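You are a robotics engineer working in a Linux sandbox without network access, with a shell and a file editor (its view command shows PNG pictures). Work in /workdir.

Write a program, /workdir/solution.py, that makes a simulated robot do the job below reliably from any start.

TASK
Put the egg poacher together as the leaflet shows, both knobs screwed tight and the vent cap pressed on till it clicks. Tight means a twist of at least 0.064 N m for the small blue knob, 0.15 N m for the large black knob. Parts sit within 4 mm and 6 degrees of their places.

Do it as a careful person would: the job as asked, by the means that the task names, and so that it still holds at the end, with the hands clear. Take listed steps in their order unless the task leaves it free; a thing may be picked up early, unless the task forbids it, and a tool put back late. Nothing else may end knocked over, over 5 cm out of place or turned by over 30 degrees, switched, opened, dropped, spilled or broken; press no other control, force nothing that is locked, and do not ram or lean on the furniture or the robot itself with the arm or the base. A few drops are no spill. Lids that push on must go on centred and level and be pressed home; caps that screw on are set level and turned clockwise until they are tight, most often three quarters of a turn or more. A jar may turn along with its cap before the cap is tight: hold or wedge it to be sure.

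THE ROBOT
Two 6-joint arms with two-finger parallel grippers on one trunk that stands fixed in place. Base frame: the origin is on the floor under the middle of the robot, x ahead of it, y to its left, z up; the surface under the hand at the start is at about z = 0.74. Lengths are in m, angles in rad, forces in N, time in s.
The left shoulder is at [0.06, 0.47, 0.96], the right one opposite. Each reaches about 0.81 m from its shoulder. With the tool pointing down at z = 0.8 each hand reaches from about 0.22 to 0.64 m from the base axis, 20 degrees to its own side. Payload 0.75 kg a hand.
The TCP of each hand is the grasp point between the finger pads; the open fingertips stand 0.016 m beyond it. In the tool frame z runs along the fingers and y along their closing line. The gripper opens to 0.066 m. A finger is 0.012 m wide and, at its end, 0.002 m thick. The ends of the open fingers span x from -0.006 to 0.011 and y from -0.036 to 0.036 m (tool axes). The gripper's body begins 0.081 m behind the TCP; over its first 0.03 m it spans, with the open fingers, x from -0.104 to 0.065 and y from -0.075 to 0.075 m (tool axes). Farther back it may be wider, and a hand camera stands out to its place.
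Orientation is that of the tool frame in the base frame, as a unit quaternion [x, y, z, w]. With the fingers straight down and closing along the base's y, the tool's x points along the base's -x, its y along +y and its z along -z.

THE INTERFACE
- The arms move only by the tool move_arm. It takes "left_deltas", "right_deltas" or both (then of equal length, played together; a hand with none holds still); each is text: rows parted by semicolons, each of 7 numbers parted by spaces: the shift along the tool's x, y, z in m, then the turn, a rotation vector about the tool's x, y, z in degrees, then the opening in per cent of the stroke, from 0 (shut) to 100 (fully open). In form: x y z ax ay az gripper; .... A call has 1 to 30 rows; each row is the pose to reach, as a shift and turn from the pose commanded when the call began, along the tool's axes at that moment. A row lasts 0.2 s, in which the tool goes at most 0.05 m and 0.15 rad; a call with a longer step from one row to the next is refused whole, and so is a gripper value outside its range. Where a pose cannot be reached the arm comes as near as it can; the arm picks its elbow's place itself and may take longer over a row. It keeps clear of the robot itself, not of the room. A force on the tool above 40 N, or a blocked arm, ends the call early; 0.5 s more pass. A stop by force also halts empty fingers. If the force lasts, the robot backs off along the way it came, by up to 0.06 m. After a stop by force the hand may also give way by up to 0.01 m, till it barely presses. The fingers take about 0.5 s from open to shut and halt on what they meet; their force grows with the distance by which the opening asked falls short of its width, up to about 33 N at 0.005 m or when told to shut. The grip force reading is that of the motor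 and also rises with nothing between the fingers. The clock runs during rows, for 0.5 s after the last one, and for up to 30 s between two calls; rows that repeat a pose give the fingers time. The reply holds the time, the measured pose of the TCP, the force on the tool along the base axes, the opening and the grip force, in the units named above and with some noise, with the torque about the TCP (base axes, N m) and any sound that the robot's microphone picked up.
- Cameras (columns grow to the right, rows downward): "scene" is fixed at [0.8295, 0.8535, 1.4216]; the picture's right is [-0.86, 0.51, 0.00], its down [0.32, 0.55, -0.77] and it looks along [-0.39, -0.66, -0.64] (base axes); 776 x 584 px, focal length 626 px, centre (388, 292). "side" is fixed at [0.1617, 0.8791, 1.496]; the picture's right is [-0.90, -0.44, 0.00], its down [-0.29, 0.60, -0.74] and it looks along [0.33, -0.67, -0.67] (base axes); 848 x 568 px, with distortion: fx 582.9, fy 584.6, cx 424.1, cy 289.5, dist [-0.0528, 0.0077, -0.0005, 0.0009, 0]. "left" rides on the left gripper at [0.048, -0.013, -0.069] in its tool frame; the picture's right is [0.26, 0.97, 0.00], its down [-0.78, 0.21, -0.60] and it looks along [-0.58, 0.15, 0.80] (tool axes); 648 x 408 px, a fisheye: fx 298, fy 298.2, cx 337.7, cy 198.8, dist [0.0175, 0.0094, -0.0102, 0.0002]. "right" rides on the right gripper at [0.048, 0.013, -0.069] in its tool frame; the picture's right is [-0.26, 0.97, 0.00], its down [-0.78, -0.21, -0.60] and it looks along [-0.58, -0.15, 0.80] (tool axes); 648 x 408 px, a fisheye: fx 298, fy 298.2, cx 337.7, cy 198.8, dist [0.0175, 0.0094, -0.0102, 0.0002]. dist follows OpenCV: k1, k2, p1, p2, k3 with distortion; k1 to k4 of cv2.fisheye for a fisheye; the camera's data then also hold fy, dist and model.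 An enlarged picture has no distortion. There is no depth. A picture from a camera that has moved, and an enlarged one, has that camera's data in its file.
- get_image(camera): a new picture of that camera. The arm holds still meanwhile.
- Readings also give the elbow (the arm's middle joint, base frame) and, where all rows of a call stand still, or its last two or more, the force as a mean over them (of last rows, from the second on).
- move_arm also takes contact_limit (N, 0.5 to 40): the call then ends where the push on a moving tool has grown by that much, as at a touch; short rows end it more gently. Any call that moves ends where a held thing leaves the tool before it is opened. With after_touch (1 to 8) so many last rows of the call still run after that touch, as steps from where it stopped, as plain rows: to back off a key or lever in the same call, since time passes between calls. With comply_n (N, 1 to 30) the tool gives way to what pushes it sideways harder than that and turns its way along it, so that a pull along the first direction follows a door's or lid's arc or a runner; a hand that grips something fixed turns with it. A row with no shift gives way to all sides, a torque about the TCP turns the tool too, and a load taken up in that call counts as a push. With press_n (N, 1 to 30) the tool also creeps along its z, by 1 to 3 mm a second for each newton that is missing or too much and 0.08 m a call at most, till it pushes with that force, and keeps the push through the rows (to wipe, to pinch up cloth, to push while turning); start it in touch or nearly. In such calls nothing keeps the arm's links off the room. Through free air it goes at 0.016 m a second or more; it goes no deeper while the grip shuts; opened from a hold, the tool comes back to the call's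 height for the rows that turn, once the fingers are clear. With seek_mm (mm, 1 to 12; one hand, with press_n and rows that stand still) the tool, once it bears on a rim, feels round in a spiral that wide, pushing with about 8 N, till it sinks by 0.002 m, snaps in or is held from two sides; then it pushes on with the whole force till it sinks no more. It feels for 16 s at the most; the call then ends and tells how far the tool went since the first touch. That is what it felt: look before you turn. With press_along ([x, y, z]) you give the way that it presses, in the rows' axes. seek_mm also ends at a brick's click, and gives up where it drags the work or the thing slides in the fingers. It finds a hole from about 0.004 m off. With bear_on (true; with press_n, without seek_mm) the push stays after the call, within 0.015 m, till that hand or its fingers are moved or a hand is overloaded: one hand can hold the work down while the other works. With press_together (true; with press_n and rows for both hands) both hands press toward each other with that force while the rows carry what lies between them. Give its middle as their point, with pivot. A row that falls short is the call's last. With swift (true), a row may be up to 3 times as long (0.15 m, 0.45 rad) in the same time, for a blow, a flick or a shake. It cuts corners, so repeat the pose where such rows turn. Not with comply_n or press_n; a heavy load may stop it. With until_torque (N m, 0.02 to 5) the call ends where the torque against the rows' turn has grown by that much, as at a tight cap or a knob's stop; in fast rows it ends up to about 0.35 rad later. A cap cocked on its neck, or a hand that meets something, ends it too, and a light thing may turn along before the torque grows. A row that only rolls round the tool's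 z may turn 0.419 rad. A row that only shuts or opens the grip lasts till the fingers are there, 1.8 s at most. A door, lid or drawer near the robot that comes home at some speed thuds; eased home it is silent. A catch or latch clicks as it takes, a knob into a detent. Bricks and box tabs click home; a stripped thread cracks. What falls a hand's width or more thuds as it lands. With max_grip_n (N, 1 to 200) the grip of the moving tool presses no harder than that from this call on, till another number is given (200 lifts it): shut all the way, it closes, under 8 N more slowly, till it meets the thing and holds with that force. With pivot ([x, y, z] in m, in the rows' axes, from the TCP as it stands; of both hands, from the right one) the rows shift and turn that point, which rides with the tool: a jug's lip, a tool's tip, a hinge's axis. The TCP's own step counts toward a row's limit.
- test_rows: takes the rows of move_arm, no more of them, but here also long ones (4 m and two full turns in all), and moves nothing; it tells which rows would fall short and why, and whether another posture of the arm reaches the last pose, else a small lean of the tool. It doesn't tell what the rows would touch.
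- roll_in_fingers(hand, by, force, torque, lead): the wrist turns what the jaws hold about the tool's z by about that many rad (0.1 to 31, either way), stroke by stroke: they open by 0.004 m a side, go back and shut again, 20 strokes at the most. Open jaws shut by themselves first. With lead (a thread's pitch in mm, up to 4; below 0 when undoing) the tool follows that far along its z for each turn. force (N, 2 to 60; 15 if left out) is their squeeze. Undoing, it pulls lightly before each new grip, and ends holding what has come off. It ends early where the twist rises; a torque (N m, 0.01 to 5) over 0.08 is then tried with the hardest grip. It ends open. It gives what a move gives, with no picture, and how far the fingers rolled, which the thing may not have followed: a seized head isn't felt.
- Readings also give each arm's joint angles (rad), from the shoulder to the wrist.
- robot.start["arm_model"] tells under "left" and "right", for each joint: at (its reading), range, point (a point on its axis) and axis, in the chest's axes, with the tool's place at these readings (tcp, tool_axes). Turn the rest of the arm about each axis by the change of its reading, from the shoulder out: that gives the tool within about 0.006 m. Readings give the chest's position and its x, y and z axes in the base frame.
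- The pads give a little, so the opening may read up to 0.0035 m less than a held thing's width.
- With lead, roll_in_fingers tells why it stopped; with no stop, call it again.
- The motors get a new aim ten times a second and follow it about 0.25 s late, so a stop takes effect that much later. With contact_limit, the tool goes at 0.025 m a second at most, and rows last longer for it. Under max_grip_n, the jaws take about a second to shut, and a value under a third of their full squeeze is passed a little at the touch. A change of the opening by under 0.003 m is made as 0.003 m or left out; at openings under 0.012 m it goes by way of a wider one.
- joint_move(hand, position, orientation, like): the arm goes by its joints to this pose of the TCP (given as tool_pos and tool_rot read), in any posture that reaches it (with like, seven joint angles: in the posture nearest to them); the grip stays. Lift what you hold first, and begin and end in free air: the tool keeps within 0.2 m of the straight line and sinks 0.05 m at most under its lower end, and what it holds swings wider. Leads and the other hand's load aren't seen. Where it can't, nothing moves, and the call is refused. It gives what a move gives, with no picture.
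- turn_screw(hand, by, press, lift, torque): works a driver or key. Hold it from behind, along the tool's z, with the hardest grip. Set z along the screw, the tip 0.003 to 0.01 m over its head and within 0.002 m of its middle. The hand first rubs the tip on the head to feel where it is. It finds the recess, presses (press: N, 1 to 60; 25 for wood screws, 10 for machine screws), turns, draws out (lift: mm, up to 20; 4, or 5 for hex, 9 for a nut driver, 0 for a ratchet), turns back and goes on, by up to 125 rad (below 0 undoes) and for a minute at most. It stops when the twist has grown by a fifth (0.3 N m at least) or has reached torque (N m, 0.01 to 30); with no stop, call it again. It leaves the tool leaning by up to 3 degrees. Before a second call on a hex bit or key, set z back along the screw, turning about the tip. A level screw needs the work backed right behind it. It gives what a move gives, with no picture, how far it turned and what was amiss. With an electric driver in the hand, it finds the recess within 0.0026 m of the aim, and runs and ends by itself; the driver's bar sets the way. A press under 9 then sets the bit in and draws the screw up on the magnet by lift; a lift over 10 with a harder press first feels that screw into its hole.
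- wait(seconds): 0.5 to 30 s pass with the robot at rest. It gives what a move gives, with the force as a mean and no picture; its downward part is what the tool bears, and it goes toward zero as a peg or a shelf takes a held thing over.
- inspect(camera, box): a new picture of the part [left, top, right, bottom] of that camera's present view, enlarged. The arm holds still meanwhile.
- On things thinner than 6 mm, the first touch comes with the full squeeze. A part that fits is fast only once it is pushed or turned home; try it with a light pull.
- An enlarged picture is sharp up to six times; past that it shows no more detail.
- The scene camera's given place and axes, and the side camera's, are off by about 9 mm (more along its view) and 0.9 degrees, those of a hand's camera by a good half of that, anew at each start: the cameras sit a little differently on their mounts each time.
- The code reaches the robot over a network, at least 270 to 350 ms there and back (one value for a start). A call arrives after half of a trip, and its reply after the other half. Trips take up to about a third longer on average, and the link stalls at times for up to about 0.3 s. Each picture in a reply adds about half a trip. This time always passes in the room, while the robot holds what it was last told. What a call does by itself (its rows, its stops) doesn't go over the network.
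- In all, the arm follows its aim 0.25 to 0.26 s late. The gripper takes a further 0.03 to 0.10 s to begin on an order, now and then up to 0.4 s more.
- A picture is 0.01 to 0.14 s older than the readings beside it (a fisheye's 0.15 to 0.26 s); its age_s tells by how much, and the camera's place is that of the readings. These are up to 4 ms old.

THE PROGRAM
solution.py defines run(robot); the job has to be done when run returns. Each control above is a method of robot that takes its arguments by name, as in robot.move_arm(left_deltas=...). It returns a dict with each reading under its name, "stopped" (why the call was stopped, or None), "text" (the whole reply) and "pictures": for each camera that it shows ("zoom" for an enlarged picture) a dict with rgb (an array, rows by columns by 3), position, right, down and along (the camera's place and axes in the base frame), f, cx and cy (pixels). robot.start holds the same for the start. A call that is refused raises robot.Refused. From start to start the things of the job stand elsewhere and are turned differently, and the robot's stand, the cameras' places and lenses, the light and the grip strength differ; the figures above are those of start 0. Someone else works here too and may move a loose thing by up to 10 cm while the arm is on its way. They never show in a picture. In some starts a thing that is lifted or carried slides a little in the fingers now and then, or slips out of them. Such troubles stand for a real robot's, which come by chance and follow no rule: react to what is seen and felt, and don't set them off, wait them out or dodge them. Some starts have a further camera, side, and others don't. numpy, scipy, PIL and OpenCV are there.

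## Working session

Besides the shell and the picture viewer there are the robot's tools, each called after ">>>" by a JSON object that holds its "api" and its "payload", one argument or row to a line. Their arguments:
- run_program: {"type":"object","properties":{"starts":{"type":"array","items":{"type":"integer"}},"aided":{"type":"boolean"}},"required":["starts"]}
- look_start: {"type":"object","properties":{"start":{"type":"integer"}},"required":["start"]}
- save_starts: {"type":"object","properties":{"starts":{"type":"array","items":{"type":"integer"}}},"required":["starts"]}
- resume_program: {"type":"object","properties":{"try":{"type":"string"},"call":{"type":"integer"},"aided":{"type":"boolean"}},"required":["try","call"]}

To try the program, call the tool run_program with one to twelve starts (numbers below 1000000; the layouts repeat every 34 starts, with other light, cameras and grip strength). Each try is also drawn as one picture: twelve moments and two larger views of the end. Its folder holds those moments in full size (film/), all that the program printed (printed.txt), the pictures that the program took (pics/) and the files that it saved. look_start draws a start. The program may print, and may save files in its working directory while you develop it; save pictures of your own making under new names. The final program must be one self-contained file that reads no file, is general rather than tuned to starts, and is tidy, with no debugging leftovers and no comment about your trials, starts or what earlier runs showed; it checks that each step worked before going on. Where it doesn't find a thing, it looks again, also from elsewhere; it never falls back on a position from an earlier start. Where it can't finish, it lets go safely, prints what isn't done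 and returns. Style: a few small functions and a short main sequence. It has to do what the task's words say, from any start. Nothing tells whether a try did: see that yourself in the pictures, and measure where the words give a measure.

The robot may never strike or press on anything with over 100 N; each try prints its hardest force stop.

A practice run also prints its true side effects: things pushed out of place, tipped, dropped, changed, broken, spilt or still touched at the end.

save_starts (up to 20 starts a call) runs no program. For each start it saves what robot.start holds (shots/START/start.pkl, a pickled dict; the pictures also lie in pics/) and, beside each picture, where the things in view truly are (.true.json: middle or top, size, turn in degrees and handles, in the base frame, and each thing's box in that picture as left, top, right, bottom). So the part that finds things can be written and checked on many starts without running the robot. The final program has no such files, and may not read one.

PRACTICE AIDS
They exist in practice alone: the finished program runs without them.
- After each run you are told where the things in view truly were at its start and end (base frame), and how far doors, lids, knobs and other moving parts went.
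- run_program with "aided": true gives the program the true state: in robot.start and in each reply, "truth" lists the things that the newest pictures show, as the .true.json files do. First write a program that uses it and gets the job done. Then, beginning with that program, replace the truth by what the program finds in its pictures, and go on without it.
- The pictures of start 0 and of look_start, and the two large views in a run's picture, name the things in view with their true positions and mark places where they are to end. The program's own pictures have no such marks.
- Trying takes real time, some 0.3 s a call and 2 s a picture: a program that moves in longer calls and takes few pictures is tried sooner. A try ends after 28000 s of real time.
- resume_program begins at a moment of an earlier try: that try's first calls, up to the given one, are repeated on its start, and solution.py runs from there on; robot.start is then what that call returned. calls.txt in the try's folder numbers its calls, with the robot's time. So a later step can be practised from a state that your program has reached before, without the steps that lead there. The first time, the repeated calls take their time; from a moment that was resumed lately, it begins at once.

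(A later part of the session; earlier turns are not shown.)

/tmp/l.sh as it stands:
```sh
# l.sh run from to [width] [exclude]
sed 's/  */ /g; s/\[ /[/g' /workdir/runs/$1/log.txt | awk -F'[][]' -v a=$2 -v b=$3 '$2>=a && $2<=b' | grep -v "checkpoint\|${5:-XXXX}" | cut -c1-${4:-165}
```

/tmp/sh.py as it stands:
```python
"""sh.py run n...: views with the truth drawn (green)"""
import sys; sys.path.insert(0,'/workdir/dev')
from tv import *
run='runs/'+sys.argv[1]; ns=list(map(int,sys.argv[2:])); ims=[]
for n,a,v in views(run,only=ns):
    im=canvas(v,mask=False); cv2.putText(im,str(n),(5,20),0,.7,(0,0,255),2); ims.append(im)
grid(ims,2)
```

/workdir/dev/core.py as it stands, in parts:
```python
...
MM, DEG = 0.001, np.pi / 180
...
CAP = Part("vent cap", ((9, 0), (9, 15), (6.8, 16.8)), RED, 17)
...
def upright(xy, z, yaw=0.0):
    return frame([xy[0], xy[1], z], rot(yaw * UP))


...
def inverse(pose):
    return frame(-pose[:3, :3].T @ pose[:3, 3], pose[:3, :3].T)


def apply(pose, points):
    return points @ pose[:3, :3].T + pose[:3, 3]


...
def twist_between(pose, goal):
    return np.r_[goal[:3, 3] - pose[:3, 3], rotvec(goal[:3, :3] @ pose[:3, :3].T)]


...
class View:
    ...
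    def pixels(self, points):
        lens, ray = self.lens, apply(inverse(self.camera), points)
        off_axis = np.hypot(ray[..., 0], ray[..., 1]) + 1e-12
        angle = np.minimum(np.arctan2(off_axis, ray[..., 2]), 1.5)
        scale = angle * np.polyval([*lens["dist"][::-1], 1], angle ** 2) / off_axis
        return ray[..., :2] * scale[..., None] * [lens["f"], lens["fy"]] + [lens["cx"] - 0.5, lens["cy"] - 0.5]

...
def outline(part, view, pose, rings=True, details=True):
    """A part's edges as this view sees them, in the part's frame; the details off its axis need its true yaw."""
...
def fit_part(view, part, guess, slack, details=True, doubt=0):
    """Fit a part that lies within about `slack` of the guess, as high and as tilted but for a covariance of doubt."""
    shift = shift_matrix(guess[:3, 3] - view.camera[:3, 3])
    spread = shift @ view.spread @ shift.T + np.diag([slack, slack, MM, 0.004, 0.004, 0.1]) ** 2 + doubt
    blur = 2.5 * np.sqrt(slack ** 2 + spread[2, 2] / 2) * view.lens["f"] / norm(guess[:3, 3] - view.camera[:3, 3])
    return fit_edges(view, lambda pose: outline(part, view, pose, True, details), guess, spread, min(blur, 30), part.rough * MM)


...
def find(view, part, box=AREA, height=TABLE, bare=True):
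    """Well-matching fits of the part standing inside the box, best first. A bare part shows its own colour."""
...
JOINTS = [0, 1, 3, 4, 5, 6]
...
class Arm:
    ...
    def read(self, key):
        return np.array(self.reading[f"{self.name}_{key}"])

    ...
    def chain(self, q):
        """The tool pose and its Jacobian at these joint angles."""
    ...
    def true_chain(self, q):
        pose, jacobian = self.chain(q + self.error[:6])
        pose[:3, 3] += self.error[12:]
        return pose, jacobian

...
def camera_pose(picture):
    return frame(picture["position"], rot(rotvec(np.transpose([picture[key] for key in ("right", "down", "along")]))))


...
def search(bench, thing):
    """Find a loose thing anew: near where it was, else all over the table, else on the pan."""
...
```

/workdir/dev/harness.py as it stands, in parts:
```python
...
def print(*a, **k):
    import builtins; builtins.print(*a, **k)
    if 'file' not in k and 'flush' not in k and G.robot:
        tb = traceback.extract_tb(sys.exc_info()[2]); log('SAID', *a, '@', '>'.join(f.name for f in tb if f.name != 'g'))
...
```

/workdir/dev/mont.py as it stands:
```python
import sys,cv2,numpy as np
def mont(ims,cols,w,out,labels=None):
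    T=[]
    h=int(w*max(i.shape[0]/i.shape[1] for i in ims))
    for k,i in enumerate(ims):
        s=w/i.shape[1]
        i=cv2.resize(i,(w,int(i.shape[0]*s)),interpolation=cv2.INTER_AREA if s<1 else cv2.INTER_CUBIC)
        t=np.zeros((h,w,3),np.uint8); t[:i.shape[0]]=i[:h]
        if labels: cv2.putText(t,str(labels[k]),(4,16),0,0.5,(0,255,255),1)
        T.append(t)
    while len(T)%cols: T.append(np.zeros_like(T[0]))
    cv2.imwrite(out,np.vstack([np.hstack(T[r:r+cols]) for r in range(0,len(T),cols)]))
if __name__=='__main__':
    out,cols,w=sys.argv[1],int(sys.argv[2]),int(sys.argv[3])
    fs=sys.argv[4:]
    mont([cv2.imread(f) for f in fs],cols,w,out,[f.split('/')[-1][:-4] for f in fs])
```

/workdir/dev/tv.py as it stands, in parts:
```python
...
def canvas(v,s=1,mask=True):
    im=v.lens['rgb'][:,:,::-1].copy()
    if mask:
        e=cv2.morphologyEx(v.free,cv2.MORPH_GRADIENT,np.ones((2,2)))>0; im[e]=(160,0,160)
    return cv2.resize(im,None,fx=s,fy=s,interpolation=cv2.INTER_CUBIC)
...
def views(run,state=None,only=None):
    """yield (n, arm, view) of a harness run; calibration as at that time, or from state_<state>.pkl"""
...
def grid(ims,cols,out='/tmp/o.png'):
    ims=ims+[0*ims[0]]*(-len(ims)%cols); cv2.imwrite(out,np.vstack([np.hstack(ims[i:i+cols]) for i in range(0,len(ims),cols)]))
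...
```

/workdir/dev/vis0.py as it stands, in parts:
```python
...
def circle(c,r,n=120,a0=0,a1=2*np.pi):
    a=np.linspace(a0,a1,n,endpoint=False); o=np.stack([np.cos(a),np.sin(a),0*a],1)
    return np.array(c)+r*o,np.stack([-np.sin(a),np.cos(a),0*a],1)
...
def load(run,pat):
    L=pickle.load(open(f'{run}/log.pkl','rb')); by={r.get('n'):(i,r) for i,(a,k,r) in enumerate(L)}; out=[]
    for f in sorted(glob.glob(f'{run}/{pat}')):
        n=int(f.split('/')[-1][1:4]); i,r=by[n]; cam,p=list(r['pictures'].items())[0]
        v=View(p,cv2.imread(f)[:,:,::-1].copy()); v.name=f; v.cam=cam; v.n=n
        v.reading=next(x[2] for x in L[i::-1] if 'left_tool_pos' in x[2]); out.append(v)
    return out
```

View /tmp/o.png

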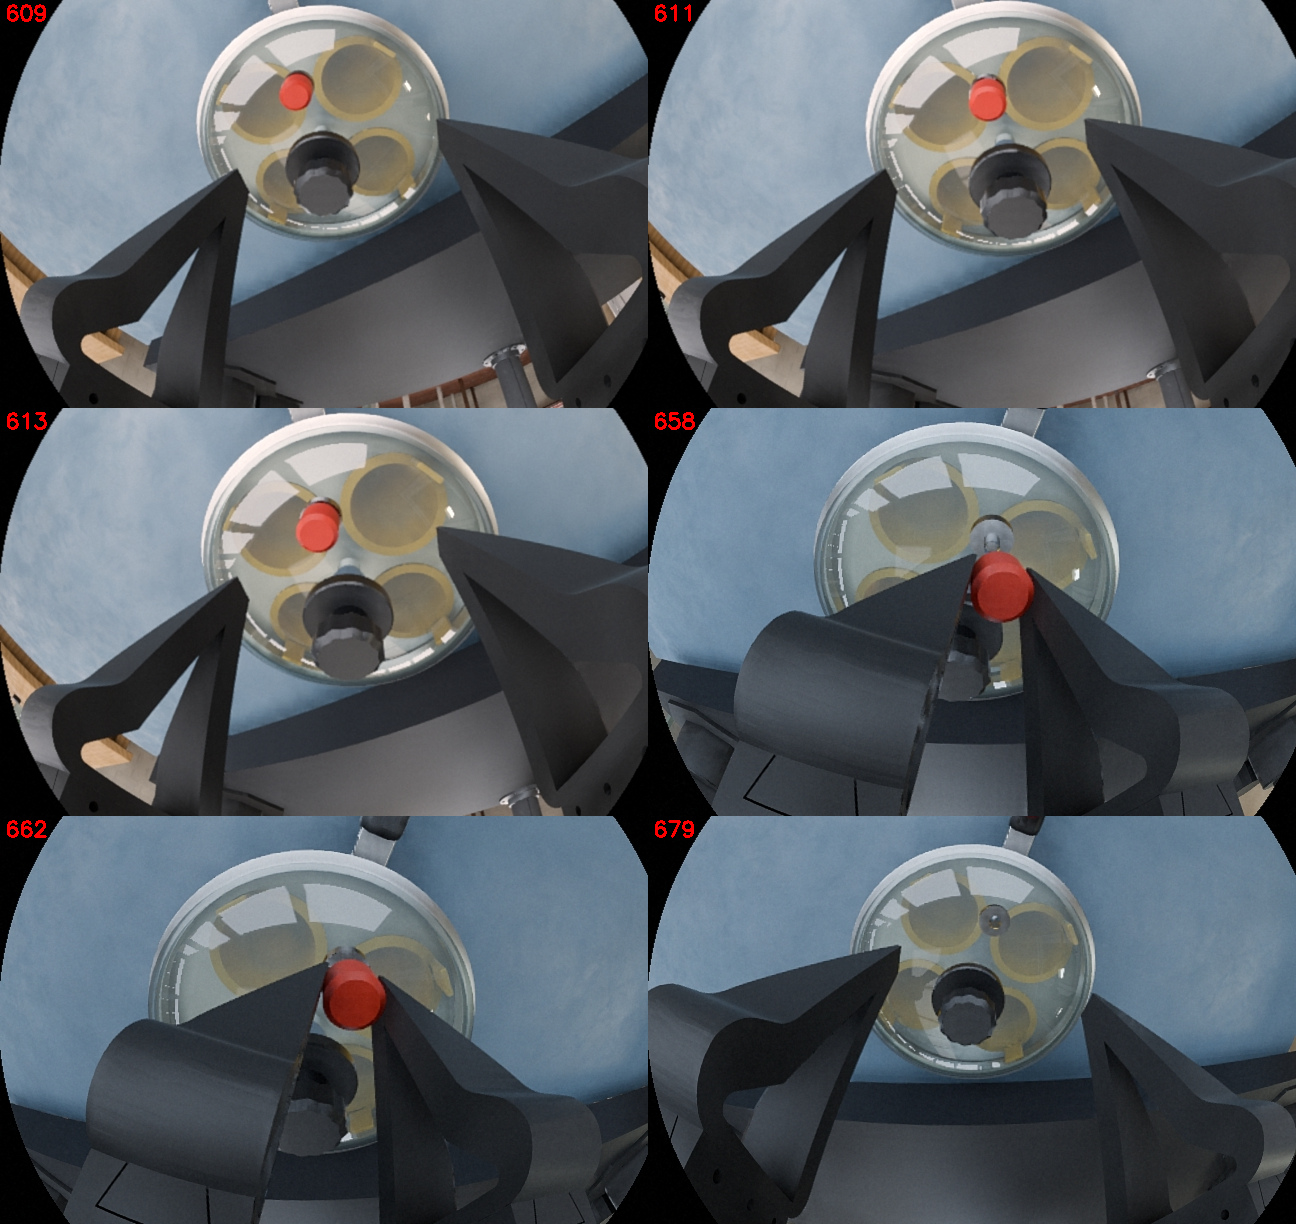

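```bash
cd /workdir; export OMP_NUM_THREADS=1; bash /tmp/l.sh 029_start356 381 442 150 "bear" | grep -v "sight l cup slack [25]"; python3 /tmp/sh.py 029_start356 360 398 412 414
```

```text
[381] SET ASIDE cup [470.7 150.5] at [470.7 150.5 0. ] yaw 179
[383] sight l cup slack 30 True m 0.77 s 1.00 at [466. 156.3 -0.5] yaw -169 votes 0.43
[390] closed left cup op 2.9 tool [436.5 146.9 53.4] lean 0
[392] load l cup open 2.9 m 0.80/0.78/0.85/0.85 s 0.57 change [-2.8 0.4 -0.7 -0.2 -0.1 0.5] at [466.6 155.6 16.7] yaw -169
[392] PICKED left cup lean 1
[394] load l cup open 2.9 m 0.66/0.68/0.70/0.72 s 0.57 change [-0.1 -0. 0.3 0. -0. 0. ] at [265.2 23.7 75.6] yaw -176
[394] sight l pan slack 3 True m 0.86 s 0.37 at [317.9 32.4 0.4] yaw -37 votes 0.02
[394] sight l carrier slack 2 True m 0.68 s 0.19 at [318.7 30.8 46.2] yaw -39 votes 0.47
[396] load l cup open 2.9 m 0.58/0.59/0.62/0.62 s 0.57 change [-0.1 0.1 0.2 -0. -0.1 0. ] at [262.9 26.7 57.6] yaw -174
[396] sight l pan slack 3 True m 0.78 s 0.36 at [317.7 32.5 0.6] yaw -37 votes 0.02
[396] sight l carrier slack 2 True m 0.63 s 0.15 at [318.7 31. 46.3] yaw -39 votes 0.63
[399] OFFERED cup believed [-0.1 1.2 28.4] 
[407] descended bel [0.2 -0.2 0.9] F [-0. 2. 9.] op 2.9
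[407] DOWN bel [0.2 -0.2 0.9] F [-0. 2. 9.] op 2.9
[409] released bel [0.2 -0.1 0.7] F [1. -2. 1.] op 13.9
[412] sight l cup slack 3 True m 0.81 s 1.00 at [262.9 26.4 21.7] yaw -178 votes 0.49
[412] sight l pan slack 3 True m 0.86 s 0.59 at [317.9 32.4 0.5] yaw -37 votes 0.02
[412] sight l carrier slack 2 True m 0.59 s 0.24 at [319.5 32. 45. ] yaw -39 votes 0.02
[412] INSTALLED cup t 824
[415] sight r pan slack 6 True m 0.82 s 0.80 at [317.4 30.4 0.5] yaw -37 votes 0.51
[417] sight r pan slack 6 True m 0.82 s 0.82 at [317.5 30.3 0. ] yaw -37 votes 1.01
[419] sight r lid slack 30 True m 0.66 s 0.77 at [502.3 -328.4 -1. ] yaw -116 votes 3.36
[421] sight r lid slack 5 True m 0.49 s 0.70 at [501.9 -328.1 -1.6] yaw -116 votes 4.46
[423] sight r lid slack 2 True m 0.53 s 0.65 at [502.2 -328.1 -0.9] yaw -116 votes 5.31
[426] closed right lid op 13.4 tool [505.9 -327.2 62.8] lean 0
[428] load r lid open 13.4 m 0.00 s 0.00 change [0. 0. 0. 0. 0. -0.] at [500.6 -328.6 12.1] yaw -116
[428] PICKED right lid lean 1
[430] load r lid open 13.4 m 0.00 s 0.00 change [0. 0. 0. -0. 0. 0.] at [318.5 30.8 90.5] yaw -37
[432] load r lid open 13.4 m 0.00 s 0.00 change [0. 0. 0. 0. 0. -0.] at [317.4 28.9 70.5] yaw -38
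[435] OFFERED lid believed [-0.2 0.1 9.6] 
[437] descended bel [-0.7 -2.2 2.2] F [-7. -12. -4.] op 13.4
[437] DOWN bel [-0.7 -2.2 2.2] F [-7. -12. -4.] op 13.4
[439] released bel [-0.9 -2.3 -0.7] F [-3. -5. -0.] op 39.5
[442] sight r lid slack 3 True m 0.53 s 0.76 at [316.7 28.2 55.4] yaw -37 votes 0.67
[442] sight r pan slack 3 False m 0.00 s 0.00 at [317.5 30.8 0. ] yaw -37 votes 0.02
[442] INSTALLED lid t 876
```

View /tmp/o.png

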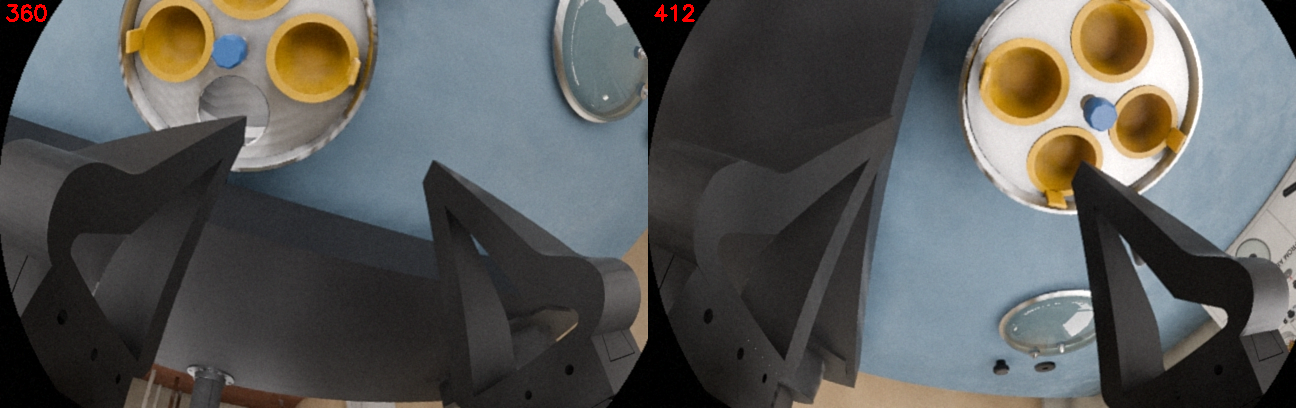

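```bash
cd /workdir; cat > /tmp/cy.py <<'E'
import pickle,glob,sys,numpy as np,re
sys.path.insert(0,'/workdir/dev')
wrap=lambda a:(a+180)%360-180
for run in sorted(glob.glob('/workdir/runs/02[1-6]_*')):
    try: L=pickle.load(open(run+'/log.pkl','rb')); txt=open(run+'/log.txt').read()
    except Exception as e: continue
    marks=[(int(m[1]),m[2]) for m in re.finditer(r'\[(\d+)\] (PICKED right lid|PICKED left lid|INSTALLED lid|INSTALLED collar|INSTALLED black|TIGHT|FASTENED|INSTALLED vent|PRESSED)',txt)]
    st=[i for i,m in enumerate(marks) if 'lid' in m[1]]
    if not st: continue
    marks=marks[st[0]:]; out=[]; seen=[]
    for name,k,r in L:
        if isinstance(r,dict) and r.get('truth') and 'n' in r:
            T=r['truth']; T=T['things'] if isinstance(T,dict) else T
            cups=[t for t in T if 'poaching cup' in t['name']]; car=[t for t in T if 'carrier' in t['name']]
            if len(cups)==4 and car: seen.append((r['n'],cups,car[0]))
    for n,m in marks:
        s=[x for x in seen if x[0]<=n]
        if not s or s[-1][0]<n-25: continue
        _,cups,car=s[-1]; c=np.array(car['centre'][:2]); row=[]
        for t in cups:
            a=np.degrees(np.arctan2(*(np.array(t['centre'][:2])-c)[::-1])); h=car['yaw']+45+90*round((a-car['yaw']-45)/90); row.append((wrap(h+40),int(wrap(t['yaw']-h))))
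        out.append(m.replace('INSTALLED ','').replace('PICKED ','p')[:5]+str([y for _,y in sorted(row)]).replace(' ',''))
    print(run[14:],' '.join(out))
E
python3 /tmp/cy.py | cut -c1-220
```

```text
021_start140 prigh[3,2,0,0] pleft[2,1,0,0] lid[3,1,0,-1] colla[3,1,0,-1] black[2,1,-1,-1] TIGHT[3,2,1,0] FASTE[3,2,1,0]
021_start144 prigh[2,1,0,0] lid[0,0,-19,2] colla[0,0,-19,2] black[0,0,-19,1] TIGHT[0,0,-19,1] FASTE[4,0,-19,1] vent[4,0,-19,1] PRESS[4,0,-19,1]
021_start150 prigh[0,0,0,0] lid[-7,6,4,-8] colla[-7,6,4,-8] black[-6,7,5,-7] TIGHT[-7,6,4,-8] FASTE[-7,6,4,-8] vent[-7,5,4,-8] PRESS[-7,5,4,-8]
021_start154 prigh[1,0,1,0] lid[-1,-8,-13,2] colla[-1,-8,-13,2] black[-1,-8,-13,2] TIGHT[-1,-7,-13,2] FASTE[0,-7,-12,3] vent[0,-7,-12,3] PRESS[0,-7,-12,3]
021_start160 prigh[0,1,0,2] pleft[0,1,0,1] lid[2,2,0,1] colla[2,1,0,1] black[2,1,0,1] TIGHT[2,1,1,1] FASTE[2,1,0,1] vent[2,1,0,1] PRESS[2,1,0,2]
021_start161 prigh[3,0,0,0] lid[0,2,1,-4] colla[0,2,0,-4] black[0,2,0,-4]
021_start164 prigh[0,0,-6,1] lid[17,6,-7,2] colla[17,6,-7,2] black[17,6,-7,2] TIGHT[17,6,-7,2] FASTE[17,6,-7,2] vent[17,6,-7,2] PRESS[17,6,-7,2]
021_start165 prigh[1,3,0,0] lid[2,1,1,-3] colla[3,2,1,-2] black[3,2,1,-2] TIGHT[3,2,1,-1] FASTE[3,2,1,-1] vent[3,2,1,-2] PRESS[3,2,1,-2]
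022_start170 prigh[0,1,0,0] lid[0,1,0,0] colla[0,3,0,0] black[0,3,0,0] TIGHT[0,4,0,0] FASTE[-1,3,0,-1]
022_start171 prigh[1,0,-2,-1] lid[-1,0,-2,6]
022_start172 prigh[1,1,1,0] lid[1,1,1,0] colla[0,0,1,0] black[0,1,2,0] TIGHT[0,1,1,0] FASTE[0,1,1,0] vent[0,1,1,0] PRESS[0,1,1,0]
022_start174 prigh[1,-1,-1,0] lid[1,-1,-1,0] colla[0,-1,-1,0] black[0,-1,-1,0] TIGHT[0,-1,-1,0] FASTE[1,-1,-1,0] vent[1,-1,-1,0] PRESS[1,-1,-1,0]
022_start175 prigh[0,1,0,0] lid[0,0,0,0] colla[-1,0,-2,0] black[-1,0,-3,0] TIGHT[0,0,-2,1] FASTE[0,0,-2,1] vent[0,0,-2,1] PRESS[0,0,-2,1]
022_start180 prigh[-3,0,0,0] prigh[-3,0,0,0] lid[-3,0,0,0] colla[-3,-1,0,1] black[-3,-1,0,1] TIGHT[-3,0,0,1] FASTE[-3,0,0,1] vent[-3,0,0,1] PRESS[-3,0,0,1]
022_start181 prigh[-1,1,2,1] lid[-1,1,2,1] colla[-2,0,1,0] black[-2,0,2,1] TIGHT[-1,0,2,2] FASTE[-1,0,2,2] vent[-1,0,2,2] PRESS[-1,0,2,2]
022_start193 prigh[-1,0,0,1] lid[-1,0,0,1] colla[-2,0,0,2] black[-2,1,0,2] TIGHT[-2,1,0,5] FASTE[-2,1,0,5] vent[-2,1,0,5] PRESS[-2,1,0,5]
022_start202 prigh[0,2,0,1] prigh[0,2,0,1] lid[-1,1,-1,0] colla[-14,2,0,-1] black[-14,2,0,-1] TIGHT[-15,2,0,-1] FASTE[-15,2,-1,-2] vent[-15,2,-1,-2] PRESS[-15,2,-1,-2]
025_start186 prigh[-2,0,-1,0] lid[-2,-1,-1,0] colla[-1,0,-1,0] black[-1,0,-1,0] TIGHT[-1,0,-1,0] FASTE[-1,0,-1,0]
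025_start191 prigh[-1,2,2,1] lid[-1,2,3,2] colla[-1,2,2,1] black[-1,2,3,2] TIGHT[-1,2,3,2] FASTE[-1,2,3,2] vent[-1,2,3,2] PRESS[-1,2,3,2]
025_start212 prigh[175,179,-154,-110]
025_start213 prigh[-164,-160,108,117]
025_start214 prigh[24,65,93,-41]
025_start216 prigh[-149,-156,-133,120]
025_start217 prigh[-30,-156,109,112]
026_start245 prigh[-3,0,-1,0] lid[-3,0,-1,0] colla[-4,-1,-2,0] black[-3,-2,0,4] TIGHT[-3,-2,-1,4] FASTE[-4,-2,-1,3] vent[-4,-2,-1,3] PRESS[-4,-2,-1,3]
026_start247 prigh[-1,0,0,1] pleft[2,2,3,1] lid[1,2,3,1] colla[2,2,3,1]
026_start250 prigh[0,2,1,0]
026_start253 prigh[0,0,0,1] pleft[0,0,1,1] pleft[0,0,1,1] lid[0,0,1,1] colla[0,0,1,1] black[-1,1,0,0] TIGHT[0,2,1,1] FASTE[0,2,1,1] vent[0,2,1,1] PRESS[0,2,1,1]
026_start255 prigh[-1,2,-1,0] lid[0,3,0,1] colla[-1,2,-2,0]
026_start258 prigh[-1,-1,-1,-1] prigh[-1,-2,-1,-1] lid[-1,-2,-1,-1] colla[-1,-1,0,0]
026_start264 prigh[0,2,7,0] pleft[-1,1,7,-1] lid[-1,1,6,-1] colla[-1,1,6,-1] black[-1,1,6,-1] TIGHT[-1,1,7,1] FASTE[-1,1,7,1] vent[-1,1,6,1] PRESS[-1,1,6,1]
026_start268 prigh[-1,0,-1,-1] lid[-1,0,-1,-1] colla[-1,1,0,-1] black[-1,1,0,-1] TIGHT[-1,1,0,-1] FASTE[-1,1,0,-1] vent[-1,1,0,-1] PRESS[-1,1,0,-1]
```

```bash
cd /workdir; cat > /tmp/cy2.py <<'E'
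import pickle,glob,sys,numpy as np,re
wrap=lambda a:(a+180)%360-180
for run in sorted(glob.glob('/workdir/runs/02[2-6]_*')):
    try: L=pickle.load(open(run+'/log.pkl','rb')); txt=open(run+'/log.txt').read()
    except Exception as e: continue
    st=re.search(r'\[(\d+)\] INSTALLED cup',txt)
    if not st: continue
    lines={}
    for l in txt.split('\n'):
        m=re.match(r'\[(\d+)\] +(.*)',l)
        if m: lines.setdefault(int(m[1]),m[2])
    inst=[(int(m[1]),m[2]) for m in re.finditer(r'\[(\d+)\] INSTALLED (\w+)',txt)]
    prev=None
    for name,k,r in L:
        if isinstance(r,dict) and r.get('truth') and r.get('n',0)>int(st[1]):
            T=r['truth']; T=T['things'] if isinstance(T,dict) else T
            car=[t for t in T if 'carrier' in t['name']]; lid=[t for t in T if 'lid' in t['name']]; pan=[t for t in T if t['name']=='poacher pan']
            if not car or not pan: continue
            car=car[0]; c=np.array(car['centre'][:2]); row={}
            for t in T:
                if 'poaching cup' in t['name'] and abs(t['centre'][2]-.787)<.003 and np.hypot(*(t['centre'][:2]-c))<.07:
                    a=np.degrees(np.arctan2(*(np.array(t['centre'][:2])-c)[::-1])); h=car['yaw']+45+90*round((a-car['yaw']-45)/90); row[round(wrap(h-pan[0]['yaw']+.1)/45)]=int(wrap(t['yaw']-h))
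            ax=np.array(pan[0]['centre'][:2])-.0705*np.array([np.cos(np.radians(pan[0]['yaw'])),np.sin(np.radians(pan[0]['yaw']))])
            if prev:
                d={k:(prev[k],row[k]) for k in row if k in prev and abs(row[k]-prev[k])>=3}
                if d:
                    n=r['n']; last=[w for m,w in inst if m<n][-1]
                    print(run[14:],n,'after',last,d,'lid off',lid and ((lid[0]['centre'][:2]-ax)*1000).round(),lid and lid[0]['tilt'],'pan moved',((ax-pax)*1000).round(),'|',re.sub(' +',' ',lines.get(n,''))[:90])
            prev={**(prev or {}),**row}; pax=ax
E
python3 /tmp/cy2.py | cut -c1-250
```

```text
022_start171 476 after cup {3: (-1, 6)} lid off [-0.  2.] 3 pan moved [0. 0.] | 
022_start202 497 after lid {-3: (-1, -14)} lid off [1. 0.] 0 pan moved [ 2. -0.] | stir 0.004 bel [ 0.5 -0.8 -1.5] TRUE off seat [0. 0. 0.] tilt 0 F [ 9. 16. 13.] op 47.4
025_start206 558 after cup {1: (3, 0)} lid off [ 176. -303.] 0 pan moved [0. 0.] | 
026_start245 608 after collar {3: (0, 4)} lid off [-1. -3.] 2 pan moved [-2. -1.] | turned 325 {'until_torque': 0.1} free q6 162 lag 13 Tz 0.01 Fz 15 op 34.2 knob -133 base -
026_start247 400 after cup {1: (0, 3)} lid off [-2. -1.] 0 pan moved [0. 1.] | 
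026_start264 373 after cup {1: (1, 7), -3: (1, -2)} lid off [ 101. -308.] 0 pan moved [ 0. -1.] | stir 0.006 bel [ 0. -2.1 3.6] TRUE off seat [0.6 0.4 1.2] tilt 0 yaw -2 F [ 0. -4. 6.] op 
```

```bash
cd /workdir; export OMP_NUM_THREADS=1; bash /tmp/l.sh 029_start356 443 580 150 "sight\|load" | cut -c1-120 | awk 'NR<60'; cat > /tmp/t7.py <<'E'
import sys; sys.path.insert(0,'/workdir/dev')
from tv import *
run='runs/029_start356'; ims=[]
for n,a,v in views(run,only=[412,415,417,442,477,573,575,633,628]):
    im=canvas(v,mask=False); c=v.pixels(np.array([.25,.022,.80])).astype(int)
    im=cv2.copyMakeBorder(im,120,120,120,120,0)[c[1]+40:c[1]+200,c[0]+40:c[0]+200]; im=cv2.resize(im,None,fx=2.2,fy=2.2,interpolation=cv2.INTER_CUBIC); cv2.putText(im,str(n),(5,20),0,.7,(0,0,255),2); ims.append(im)
grid(ims,4)
E
python3 /tmp/t7.py
```

```text
[452] closed right collar op 48.7 tool [590.1 -521.7 15.4] lean 0
[454] PICKED right collar lean 1
[463] OFFERED collar believed [0.1 -0.7 19.5] 
[469] descended bel [0.6 1. -0.5] F [1. 1. 8.] op 48.7
[470] bear 4 bel [0.6 1. -0.5] F [-3. -6. 6.] op 48.7
[471] stir 0.004 bel [0.2 -0.2 0.4] F [-3. -5. -1.] op 48.7
[472] bear 4 bel [0.6 0.6 2.1] F [2. 5. 1.] op 48.7
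[472] DOWN bel [0.6 0.6 2.1] F [2. 5. 1.] op 48.7
[473] bear 2 bel [0.5 0.4 1.8] F [-1. -3. -1.] op 48.7
[474] released bel [0.6 0.6 2. ] F [-2. -3. -1.] op 65.7
[477] INSTALLED collar t 942
[487] closed right black knob op 34.4 tool [476. -523.2 30.3] lean 0
[489] PICKED right black knob lean 0
[499] OFFERED black knob believed [0.6 -0.4 12.3] 
[502] descended bel [-0.4 0.6 5.4] F [-0. 1. 6.] op 34.2
[503] bear 4 bel [-0.4 0.6 5.4] F [-4. -10. 2.] op 34.2
[504] stir 0.0035 bel [-1.3 0.1 5.3] F [1. 4. 12.] op 34.2
[505] bear 4 bel [-1.4 0.1 5.3] F [1. 4. 10.] op 34.2
[506] bear 10 bel [-1.4 0.1 5.2] F [-3. -5. 10.] op 34.2
[507] turned 325 {'until_torque': 0.1} free q6 163 lag 6 Tz 0.05 Fz 8 op 34.2
[508] bear 2 bel [-1.7 -0.5 3.6] F [-6. -10. 1.] op 34.2
[513] ONSTUD True
[513] CAUGHT [0.1 0.4] bel [-1.5 0.1 3.5] F [-2. -2. 4.] op 34.2
[514] bear 2 bel [-1.6 0. 3.5] F [-7. -12. 0.] op 34.2
[515] released bel [-1.9 -0.2 1.5] F [-5. -9. 0.] op 60.3
[516] INSTALLED black knob t 1022
[520] closed right black knob op 34.2 tool [313.8 28.4 143. ] lean 0
[522] turned 270 {'until_torque': 0.07} free q6 163 lag 5 Tz 0.09 Fz 20 op 34.2
[526] closed right black knob op 34.2 tool [315.1 27. 140.4] lean 0
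[528] turned 271 {'until_torque': 0.07} free q6 162 lag 7 Tz 0.00 Fz 13 op 34.2
[532] closed right black knob op 34.2 tool [315.1 26.7 141.7] lean 0
[534] turned 272 {'until_torque': 0.07} free q6 163 lag 5 Tz 0.07 Fz 19 op 34.2
[540] closed right black knob op 34.2 tool [313.6 27.5 140.6] lean 0
[542] turned 270 {'until_torque': 0.07} free q6 163 lag 5 Tz 0.08 Fz 13 op 34.2
[546] closed right black knob op 34.2 tool [313.6 26.7 141.7] lean 0
[548] turned 271 {'until_torque': 0.07} free q6 163 lag 4 Tz 0.07 Fz 18 op 34.2
[552] closed right black knob op 34.2 tool [313.6 26.2 139.9] lean 0
[554] turned 271 {'until_torque': 0.07} free q6 162 lag 9 Tz 0.04 Fz 11 op 34.2
[559] closed right black knob op 34.2 tool [314.2 25.8 137.8] lean 0
[561] ! stopped in row 24 (right hand): the torque grew by the amount asked; the commanded pose is now the measured one
[561] turned 271 {'until_torque': 0.07} STOP q6 104 lag 0 Tz -0.10 Fz -2 op 34.2
[566] closed right black knob op 34.2 tool [312.6 20.9 140.3] lean 0
[568] ! stopped in row 7 (right hand): the torque grew by the amount asked; the commanded pose is now the measured one
[568] turned 69 {'until_torque': 0.32} STOP q6 -63 lag 0 Tz -0.07 Fz 0 op 34.2
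[571] TIGHT q6 -63 lag 7 Tz 0.00 Fz -4 op 60.3
[575] SKEW believed 0.8 true 0 pan at [309.3 23. -0.2] yaw -36 votes 1.00 2.96
[575] FASTENED 
```

View /tmp/o.png

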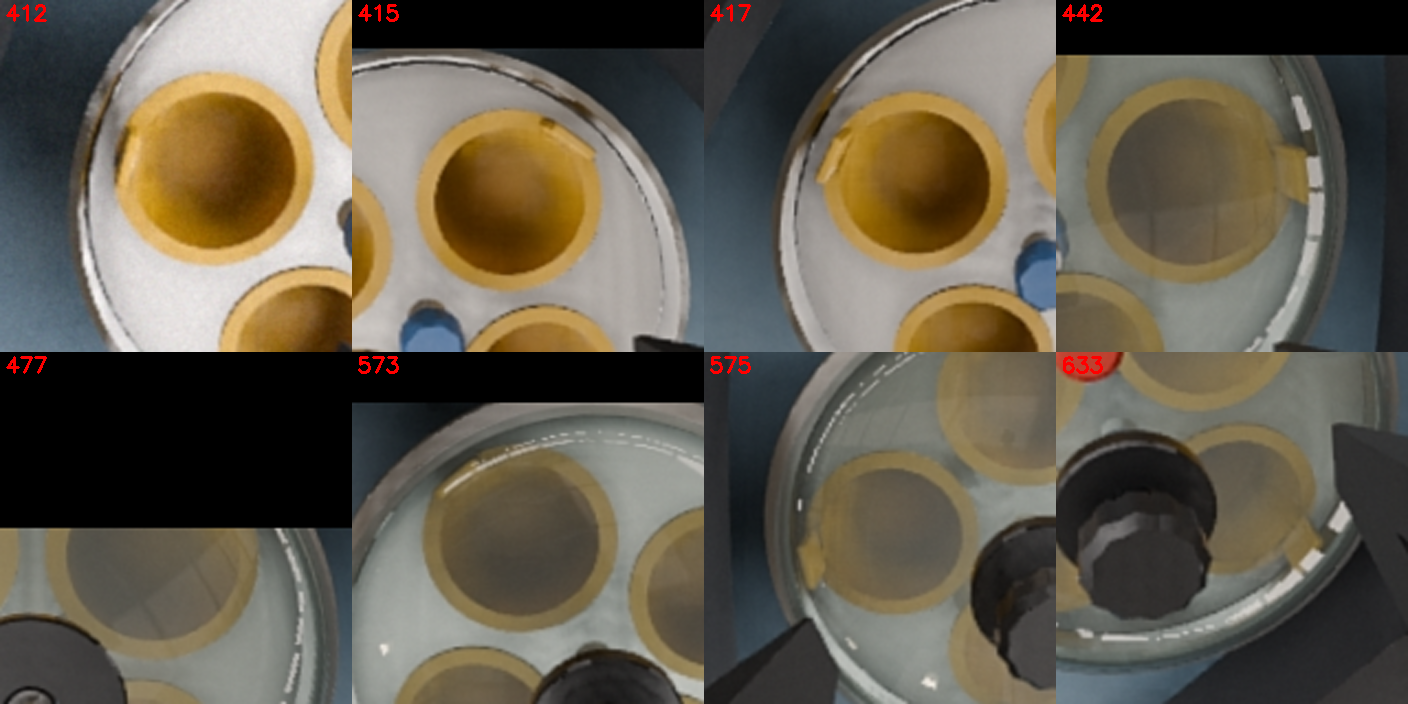

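```bash
cd /workdir; export OMP_NUM_THREADS=1; cat > /tmp/t8.py <<'E'
import sys; sys.path.insert(0,'/workdir/dev')
from tv import *
np.set_printoptions(precision=3,suppress=True,linewidth=200)
run='runs/029_start307'; L=pickle.load(open(run+'/raw.pkl','rb'))
for n,a,v in views(run,only=[609,611,613,689,693,699,701,703]):
    xy,z=((.376,.015),.843) if n<620 else ((.458,-.015),.783)
    f=find(v,CAP,np.array(xy)+np.array([[-.03],[.03]]),z,False)
    r=L[n-1][2]; p=L[n][2]['pictures']['right']
    pose=a.chain(np.array(r['right_joint angles'])[JOINTS])[0]; d=twist_between(pose,camera_pose(p)@inverse(a.stated_mount))
    print(n,L[n-1][0],'q',v.q,'cap',f and f[0].pose[:3,3]*1000,'age',p.get('age_s'),'drift',d[:3]*1000,np.degrees(d[3:]),'lean %.1f'%np.degrees(np.arccos(-a.true_chain(v.q)[0][2,2])),'err',a.error[:6])
E
python3 /tmp/t8.py; grep -h -A6 "OFFERED collar" runs/02[2-6]*/log.txt | grep "OFFERED\|descended\|stir" | sed 's/  */ /g; s/\[ /[/g' | cut -c1-110 | head -70
```

```text
609 move_arm q [ 1.005  0.967  0.371 -0.032  1.874 -1.808] cap [378.988  17.207 842.904] age 0.208 drift [-0.827 -1.261  0.786] [ 0.05  -0.154 -0.14 ] lean 2.8 err [-0.006 -0.004  0.     0.023 -0.019 -0.001]
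611 move_arm q [ 1.002  0.996  0.396 -0.022  1.77  -1.806] cap [377.063  14.653 842.666] age 0.217 drift [-1.147  0.159  0.332] [ 0.247 -0.269 -0.007] lean 0.2 err [-0.006 -0.004  0.     0.023 -0.019 -0.001]
613 move_arm q [ 1.002  0.844  0.756 -0.031  1.526 -1.806] cap [378.671  17.086 842.824] age 0.215 drift [-1.28  -0.747 -0.482] [-0.012 -0.08  -0.005] lean 2.2 err [-0.006 -0.004  0.     0.023 -0.019 -0.001]
689 move_arm q [ 0.868  1.028  0.372 -0.028  1.764 -2.077] cap [455.153 -22.802 782.603] age 0.208 drift [-0.082  0.764 -0.773] [ 0.383 -0.354  0.111] lean 0.3 err [-0.006 -0.004  0.     0.023 -0.019 -0.001]
693 wait q [ 0.849  1.106  0.459 -0.016  1.589  1.043] cap [455.687 -19.278 783.581] age 0.216 drift [-0.246  0.306 -0.434] [-0.018  0.027  0.062] lean 0.7 err [-0.006 -0.004  0.     0.023 -0.019 -0.001]
699 move_arm q [ 0.857  0.63   1.064 -0.029  1.309  0.002] cap [461.524 -12.195 782.967] age 0.208 drift [-0.738 -0.06   0.414] [-0.104 -0.117  0.109] lean 9.4 err [-0.006 -0.004  0.     0.023 -0.019 -0.001]
701 move_arm q [ 0.826  0.71   0.918 -0.017  1.361 -1.254] cap [460.73  -12.31  782.991] age 0.209 drift [-1.491  0.028  0.37 ] [ 0.061 -0.118  0.195] lean 10.1 err [-0.006 -0.004  0.     0.023 -0.019 -0.001]
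703 move_arm q [ 0.888  0.718  0.909 -0.03   1.372  1.248] cap [462.048 -13.264 783.454] age 0.202 drift [ 0.149 -0.121  0.466] [ 0.042 -0.03  -0.102] lean 9.5 err [-0.006 -0.004  0.     0.023 -0.019 -0.001]
[396] OFFERED collar believed [0.7 2.1 22.7] TRUE off seat [1. 2. 23.] tilt 0
[402] descended bel [1.5 2.1 4.8] TRUE off seat [0. 1. 5.] tilt 0 F [4. 7. 1.] op 48.7
[405] stir 0.004 bel [1.8 1.6 0.2] TRUE off seat [0. 0. 0.] tilt 0 F [-2. -4. 8.] op 48.7
[405] OFFERED collar believed [-1.3 -1.7 21.4] TRUE off seat [-1. -2. 21.] tilt 0
[411] descended bel [0.6 0.9 1.1] TRUE off seat [0. 0. 1.] tilt 1 F [-7. -10. 1.] op 49.0
[413] stir 0.004 bel [0.2 -0.8 0.4] TRUE off seat [0. -1. 0.] tilt 0 F [-6. -12. 4.] op 49.0
[425] OFFERED collar believed [-0.8 -0.3 17. ] TRUE off seat [-1. -1. 16.] tilt 0
[430] descended bel [1. 1.3 1.4] TRUE off seat [0. 0. 0.] tilt 1 F [-1. -4. 5.] op 48.8
[432] stir 0.004 bel [1. 1.5 0.8] TRUE off seat [0. 0. 0.] tilt 0 F [-3. -4. 4.] op 48.8
[460] OFFERED collar believed [-0.3 -2.9 20.9] TRUE off seat [-2. -3. 21.] tilt 0
[466] descended bel [1.1 -0.1 -0.3] TRUE off seat [-1. 0. 0.] tilt 0 F [-7. -13. 2.] op 47.6
[468] stir 0.004 bel [2.6 1. -0.6] TRUE off seat [0. 1. 0.] tilt 0 F [5. 7. 10.] op 47.6
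[468] OFFERED collar believed [-0.1 -1. 17.8] TRUE off seat [-1. -2. 17.] tilt 0
[473] descended bel [1.1 0.9 0.9] TRUE off seat [0. 0. 0.] tilt 0 F [4. 7. 12.] op 48.5
[475] stir 0.004 bel [0.7 0.8 0.5] TRUE off seat [-1. 0. 0.] tilt 0 F [-1. -4. 4.] op 48.1
[434] OFFERED collar believed [0. 0.3 21.4] TRUE off seat [-2. 0. 21.] tilt 1
[440] descended bel [0.8 -0.4 0.6] TRUE off seat [-1. 0. 1.] tilt 2 F [2. 5. 12.] op 47.7
[442] stir 0.004 bel [0.9 0.7 -0.2] TRUE off seat [-1. 0. 0.] tilt 1 F [5. 8. 14.] op 47.4
[495] OFFERED collar believed [0.3 -0.3 20.3] TRUE off seat [-1. 0. 21.] tilt 1
[498] descended bel [0.4 2.7 14.1] TRUE off seat [-1. 3. 14.] tilt 1 F [7. 12. 0.] op 48.6
[489] OFFERED collar believed [0.2 0.1 19.1] TRUE off seat [2. 0. 21.] tilt 1
[495] descended bel [-0.6 0.5 -1.3] TRUE off seat [1. 1. 0.] tilt 0 F [-9. -14. 0.] op 47.5
[497] stir 0.004 bel [0.5 -0.8 -1.5] TRUE off seat [0. 0. 0.] tilt 0 F [9. 16. 13.] op 47.4
[498] OFFERED collar believed [0.2 0. 20.4] TRUE off seat [0. 0. 20.] tilt 0
[503] descended bel [1.7 2.4 9.1] TRUE off seat [1. 2. 8.] tilt 1 F [-4. -8. 5.] op 49.0
[505] stir 0.004 bel [-0.5 -2.9 0.9] TRUE off seat [1. 0. 0.] tilt 0 F [0. -1. 5.] op 49.0
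[596] OFFERED collar believed [-1. 0.5 21.1] TRUE off seat [-1. 2. 21.] tilt 1
[602] descended bel [1.1 1.6 0.9] TRUE off seat [0. 0. 1.] tilt 1 F [7. 14. 1.] op 48.3
[604] stir 0.004 bel [1.2 1.1 0.4] TRUE off seat [0. 1. 0.] tilt 0 F [-1. -3. 7.] op 48.3
[564] OFFERED collar believed [0.4 -0.3 20.7] TRUE off seat [1. -3. 20.] tilt 0
[569] descended bel [0.8 -0.9 7.9] TRUE off seat [2. -3. 8.] tilt 2 F [1. -2. 12.] op 47.8
[571] stir 0.004 bel [-1.8 0.7 1.2] TRUE off seat [0. 1. 0.] tilt 0 F [0. -1. 4.] op 47.6
[469] OFFERED collar believed [0.5 0.2 19.6] TRUE off seat [-1. -1. 19.] tilt 0
[475] descended bel [0.7 0.8 0.3] TRUE off seat [0. 0. 0.] tilt 0 F [8. 15. -1.] op 48.7
[477] stir 0.004 bel [0.7 0.7 -0.4] TRUE off seat [0. 0. 0.] tilt 0 F [-2. -3. 6.] op 48.7
[667] OFFERED collar believed [-0. 0.1 19.2] TRUE off seat [-2. 0. 19.] tilt 0
[673] descended bel [1. -0.8 0.4] TRUE off seat [-1. 0. 0.] tilt 0 F [2. -4. 7.] op 48.6
[675] stir 0.004 bel [0.8 -1.2 0.1] TRUE off seat [0. 1. 0.] tilt 0 F [2. -0. 6.] op 48.6
[427] OFFERED collar believed [0.6 0. 20.5] TRUE off seat [-1. -1. 20.] tilt 1
[433] descended bel [0.7 0.2 0.7] TRUE off seat [0. 0. 0.] tilt 1 F [4. 7. 12.] op 47.3
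[435] stir 0.004 bel [-0.4 -0.2 0.4] TRUE off seat [0. 1. 0.] tilt 0 F [-4. -6. 4.] op 47.3
[516] OFFERED collar believed [0.5 0.4 20.5] TRUE off seat [1. 2. 20.] tilt 0
[522] descended bel [-0.2 -0.8 1. ] TRUE off seat [0. 1. 0.] tilt 0 F [1. -2. 12.] op 47.5
[524] stir 0.004 bel [-0.2 -2. 0.8] TRUE off seat [0. 1. 0.] tilt 0 F [1. -2. 9.] op 47.4
[540] OFFERED collar believed [0. -0.4 19.1] TRUE off seat [-1. -2. 19.] tilt 1
[546] descended bel [0.2 0.2 0.4] TRUE off seat [0. -1. 0.] tilt 1 F [2. 2. 5.] op 48.6
[548] stir 0.004 bel [-0.3 -1.7 0. ] TRUE off seat [0. -1. 0.] tilt 0 F [4. 5. 13.] op 48.6
[486] OFFERED collar believed [0.6 0.2 20.7] TRUE off seat [0. -1. 21.] tilt 1
[492] descended bel [0.5 0.1 0.3] TRUE off seat [-1. 0. 1.] tilt 1 F [-1. -4. 5.] op 47.9
[494] stir 0.004 bel [0.4 0.2 0.1] TRUE off seat [0. 0. 0.] tilt 0 F [2. 3. 11.] op 47.9
```

```bash
cd /workdir; export OMP_NUM_THREADS=1; cat dev/tv.py | head -50; cat > /tmp/t9.py <<'E'
import sys; sys.path.insert(0,'/workdir/dev')
from tv import *
np.set_printoptions(precision=2,suppress=True,linewidth=200)
run='runs/029_start307'; ims=[]
for n,a,v in views(run,only=[611,613,693]):
    xy,z={611:((.3791,.0165),.8445),613:((.3744,.010),.8445),693:((.4554,-.0226),.781)}[n]
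    f=find(v,CAP,np.array(xy)+np.array([[-.03],[.03]]),z,False)[0]
    g=fit_part(v,CAP,upright(xy,z),3*MM if n<620 else 5*MM)
    print(n,f.pose[:3,3]*1000,f.match,g.pose[:3,3]*1000,g.match,np.degrees(np.arccos(g.pose[2,2])),np.sqrt(np.diag(v.spread))*1000)
    im=canvas(v,mask=False); c=v.pixels(f.pose[:3,3]).astype(int)
    im=cv2.resize(cv2.copyMakeBorder(im,60,60,60,60,0)[c[1]:c[1]+120,c[0]:c[0]+120],None,fx=4,fy=4,interpolation=cv2.INTER_CUBIC)
    for fit,col in ((f,(0,255,0)),(g,(255,0,0))):
        for p in v.pixels(apply(fit.pose,outline(CAP,v,fit.pose)[0])): cv2.circle(im,tuple(((p-c+60.5)*4).astype(int)),1,col,-1)
    ims.append(im)
grid(ims,3)
E
python3 /tmp/t9.py
```

```text
"""Offline helpers."""
import sys,pickle,glob,time; sys.path.insert(0,'/workdir/dev')
from core import *; from layouts import layout,conv; from mont import mont
np.set_printoptions(precision=1,suppress=True,linewidth=200)
P=dict(pan=PAN,carrier=CARRIER,lid=LID,cup=CUP,collar=COLLAR,blue=BLUE_KNOB,black=BLACK_KNOB,cap=CAP)
class Fake:
    def __init__(s,i): s.start=pickle.load(open(f'/workdir/shots/{i}/start.pkl','rb'))
def canvas(v,s=1,mask=True):
    im=v.lens['rgb'][:,:,::-1].copy()
    if mask:
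        e=cv2.morphologyEx(v.free,cv2.MORPH_GRADIENT,np.ones((2,2)))>0; im[e]=(160,0,160)
    return cv2.resize(im,None,fx=s,fy=s,interpolation=cv2.INTER_CUBIC)
def dots(im,v,X,col=(0,0,255),s=1):
    for u in v.pixels(X):
        x,y=int(round((u[0]+.5)*s-.5)),int(round((u[1]+.5)*s-.5))
        if 0<=x<im.shape[1] and 0<=y<im.shape[0]: im[y:y+2,x:x+2]=col
def show(im,v,part,pose,col=(0,0,255),s=1,txt=None):
    dots(im,v,apply(pose,outline(part,v,pose)[0]),col,s)
    if txt: u=(v.pixels(pose[:3,3])*s).astype(int); cv2.putText(im,txt,(int(u[0]),int(u[1])),0,.45,col,1)
def replay(run,start):
    """yield (arm, picture) for the hand pictures of an old-format run"""
    L=pickle.load(open(f'{run}/log.pkl','rb')); r=Fake(start); A={h:Arm(r,h) for h in('left','right')}; last=None
    for h,a in A.items(): a.calibrate_mount(r.start['pictures'][h])
    for name,k,rep in L[1:]:
        if 'left_tool_pos' in rep: last=rep
        if name=='get_image' and k['camera'] in A:
            f=glob.glob(f"{run}/i{rep['n']:03d}.png")
            if f:
                a=A[k['camera']]; a.take_in(last); p=dict(rep['pictures'][k['camera']]); p['rgb']=cv2.imread(f[0])[:,:,::-1].copy(); yield a,p,rep['n']
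def views(run,state=None,only=None):
    """yield (n, arm, view) of a harness run; calibration as at that time, or from state_<state>.pkl"""
    L=pickle.load(open(f'{run}/log.pkl','rb')); s=int(run.rstrip('/').split('start')[-1].split('_')[0])
    r=Fake(s%34); 
    if 'arm_model' in L[0][2]:
        for h in('left','right'): L[0][2]['pictures'][h]['rgb']=r.start['pictures'][h]['rgb']
        r.start=L[0][2]
    A={h:Arm(r,h) for h in('left','right')}; S=state and pickle.load(open(state if '/' in state else f'{run}/state_{state}.pkl','rb'))
    for i,(name,k,rep) in enumerate(L):
        if name=='note' and 'view' in k and (only is None or k['view'] in only):
            i-=L[i-1][0]=='wait'; a=A[k['arm']]; p=dict(L[i-1][2]['pictures'][a.name]); p['rgb']=cv2.imread(f"{run}/i{k['view']:04d}.png")[:,:,::-1].copy()
            a.error,a.error_spread,a.mount,a.white=k['error'],k['spread'],k['mount'],k['white']
            if S:
                d=[x for x in S['arms'] if x['name']==a.name][0]; a.error,a.error_spread=d['error'],d['error_spread']
            a.q=k['q']; a.reading={a.name+'_opening':k['opening']}
            v=a.view_of(p); v.truth=L[i-1][2].get('truth'); v.tool=a.tool
            yield k['view'],a,v
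def truth_of(v,name):
    t=v.truth; t=t['things'] if isinstance(t,dict) else t
    HALF = dict(pan=31, carrier=11.25, lid=31, cup=24.5, collar=4, blue=10.5, black=14.5, cap=8.5)
    return [upright(c,x['centre'][2]-HALF[n]*MM,y) for x in t for n,c,y in conv([x]) if n==name]
611 [377.2   14.56 843.28] 0.8163022758987157 [377.2   14.56 843.28] 0.798853309026169 0.07270066124182735 [ 4.87  4.06  1.11  5.9   5.71 11.  ]
613 [378.8   16.89 843.46] 0.7067623224009354 [380.51  14.2  844.54] 0.08338076064827786 0.10246320847716377 [ 4.79  4.04  1.1   5.88  5.71 10.95]
693 [455.92 -19.35 782.96] 0.7645703301036845 [455.9  -19.34 782.99] 0.7671414371122773 0.032916167097751664 [ 4.96  4.01  1.11  4.97  4.88 10.94]
```

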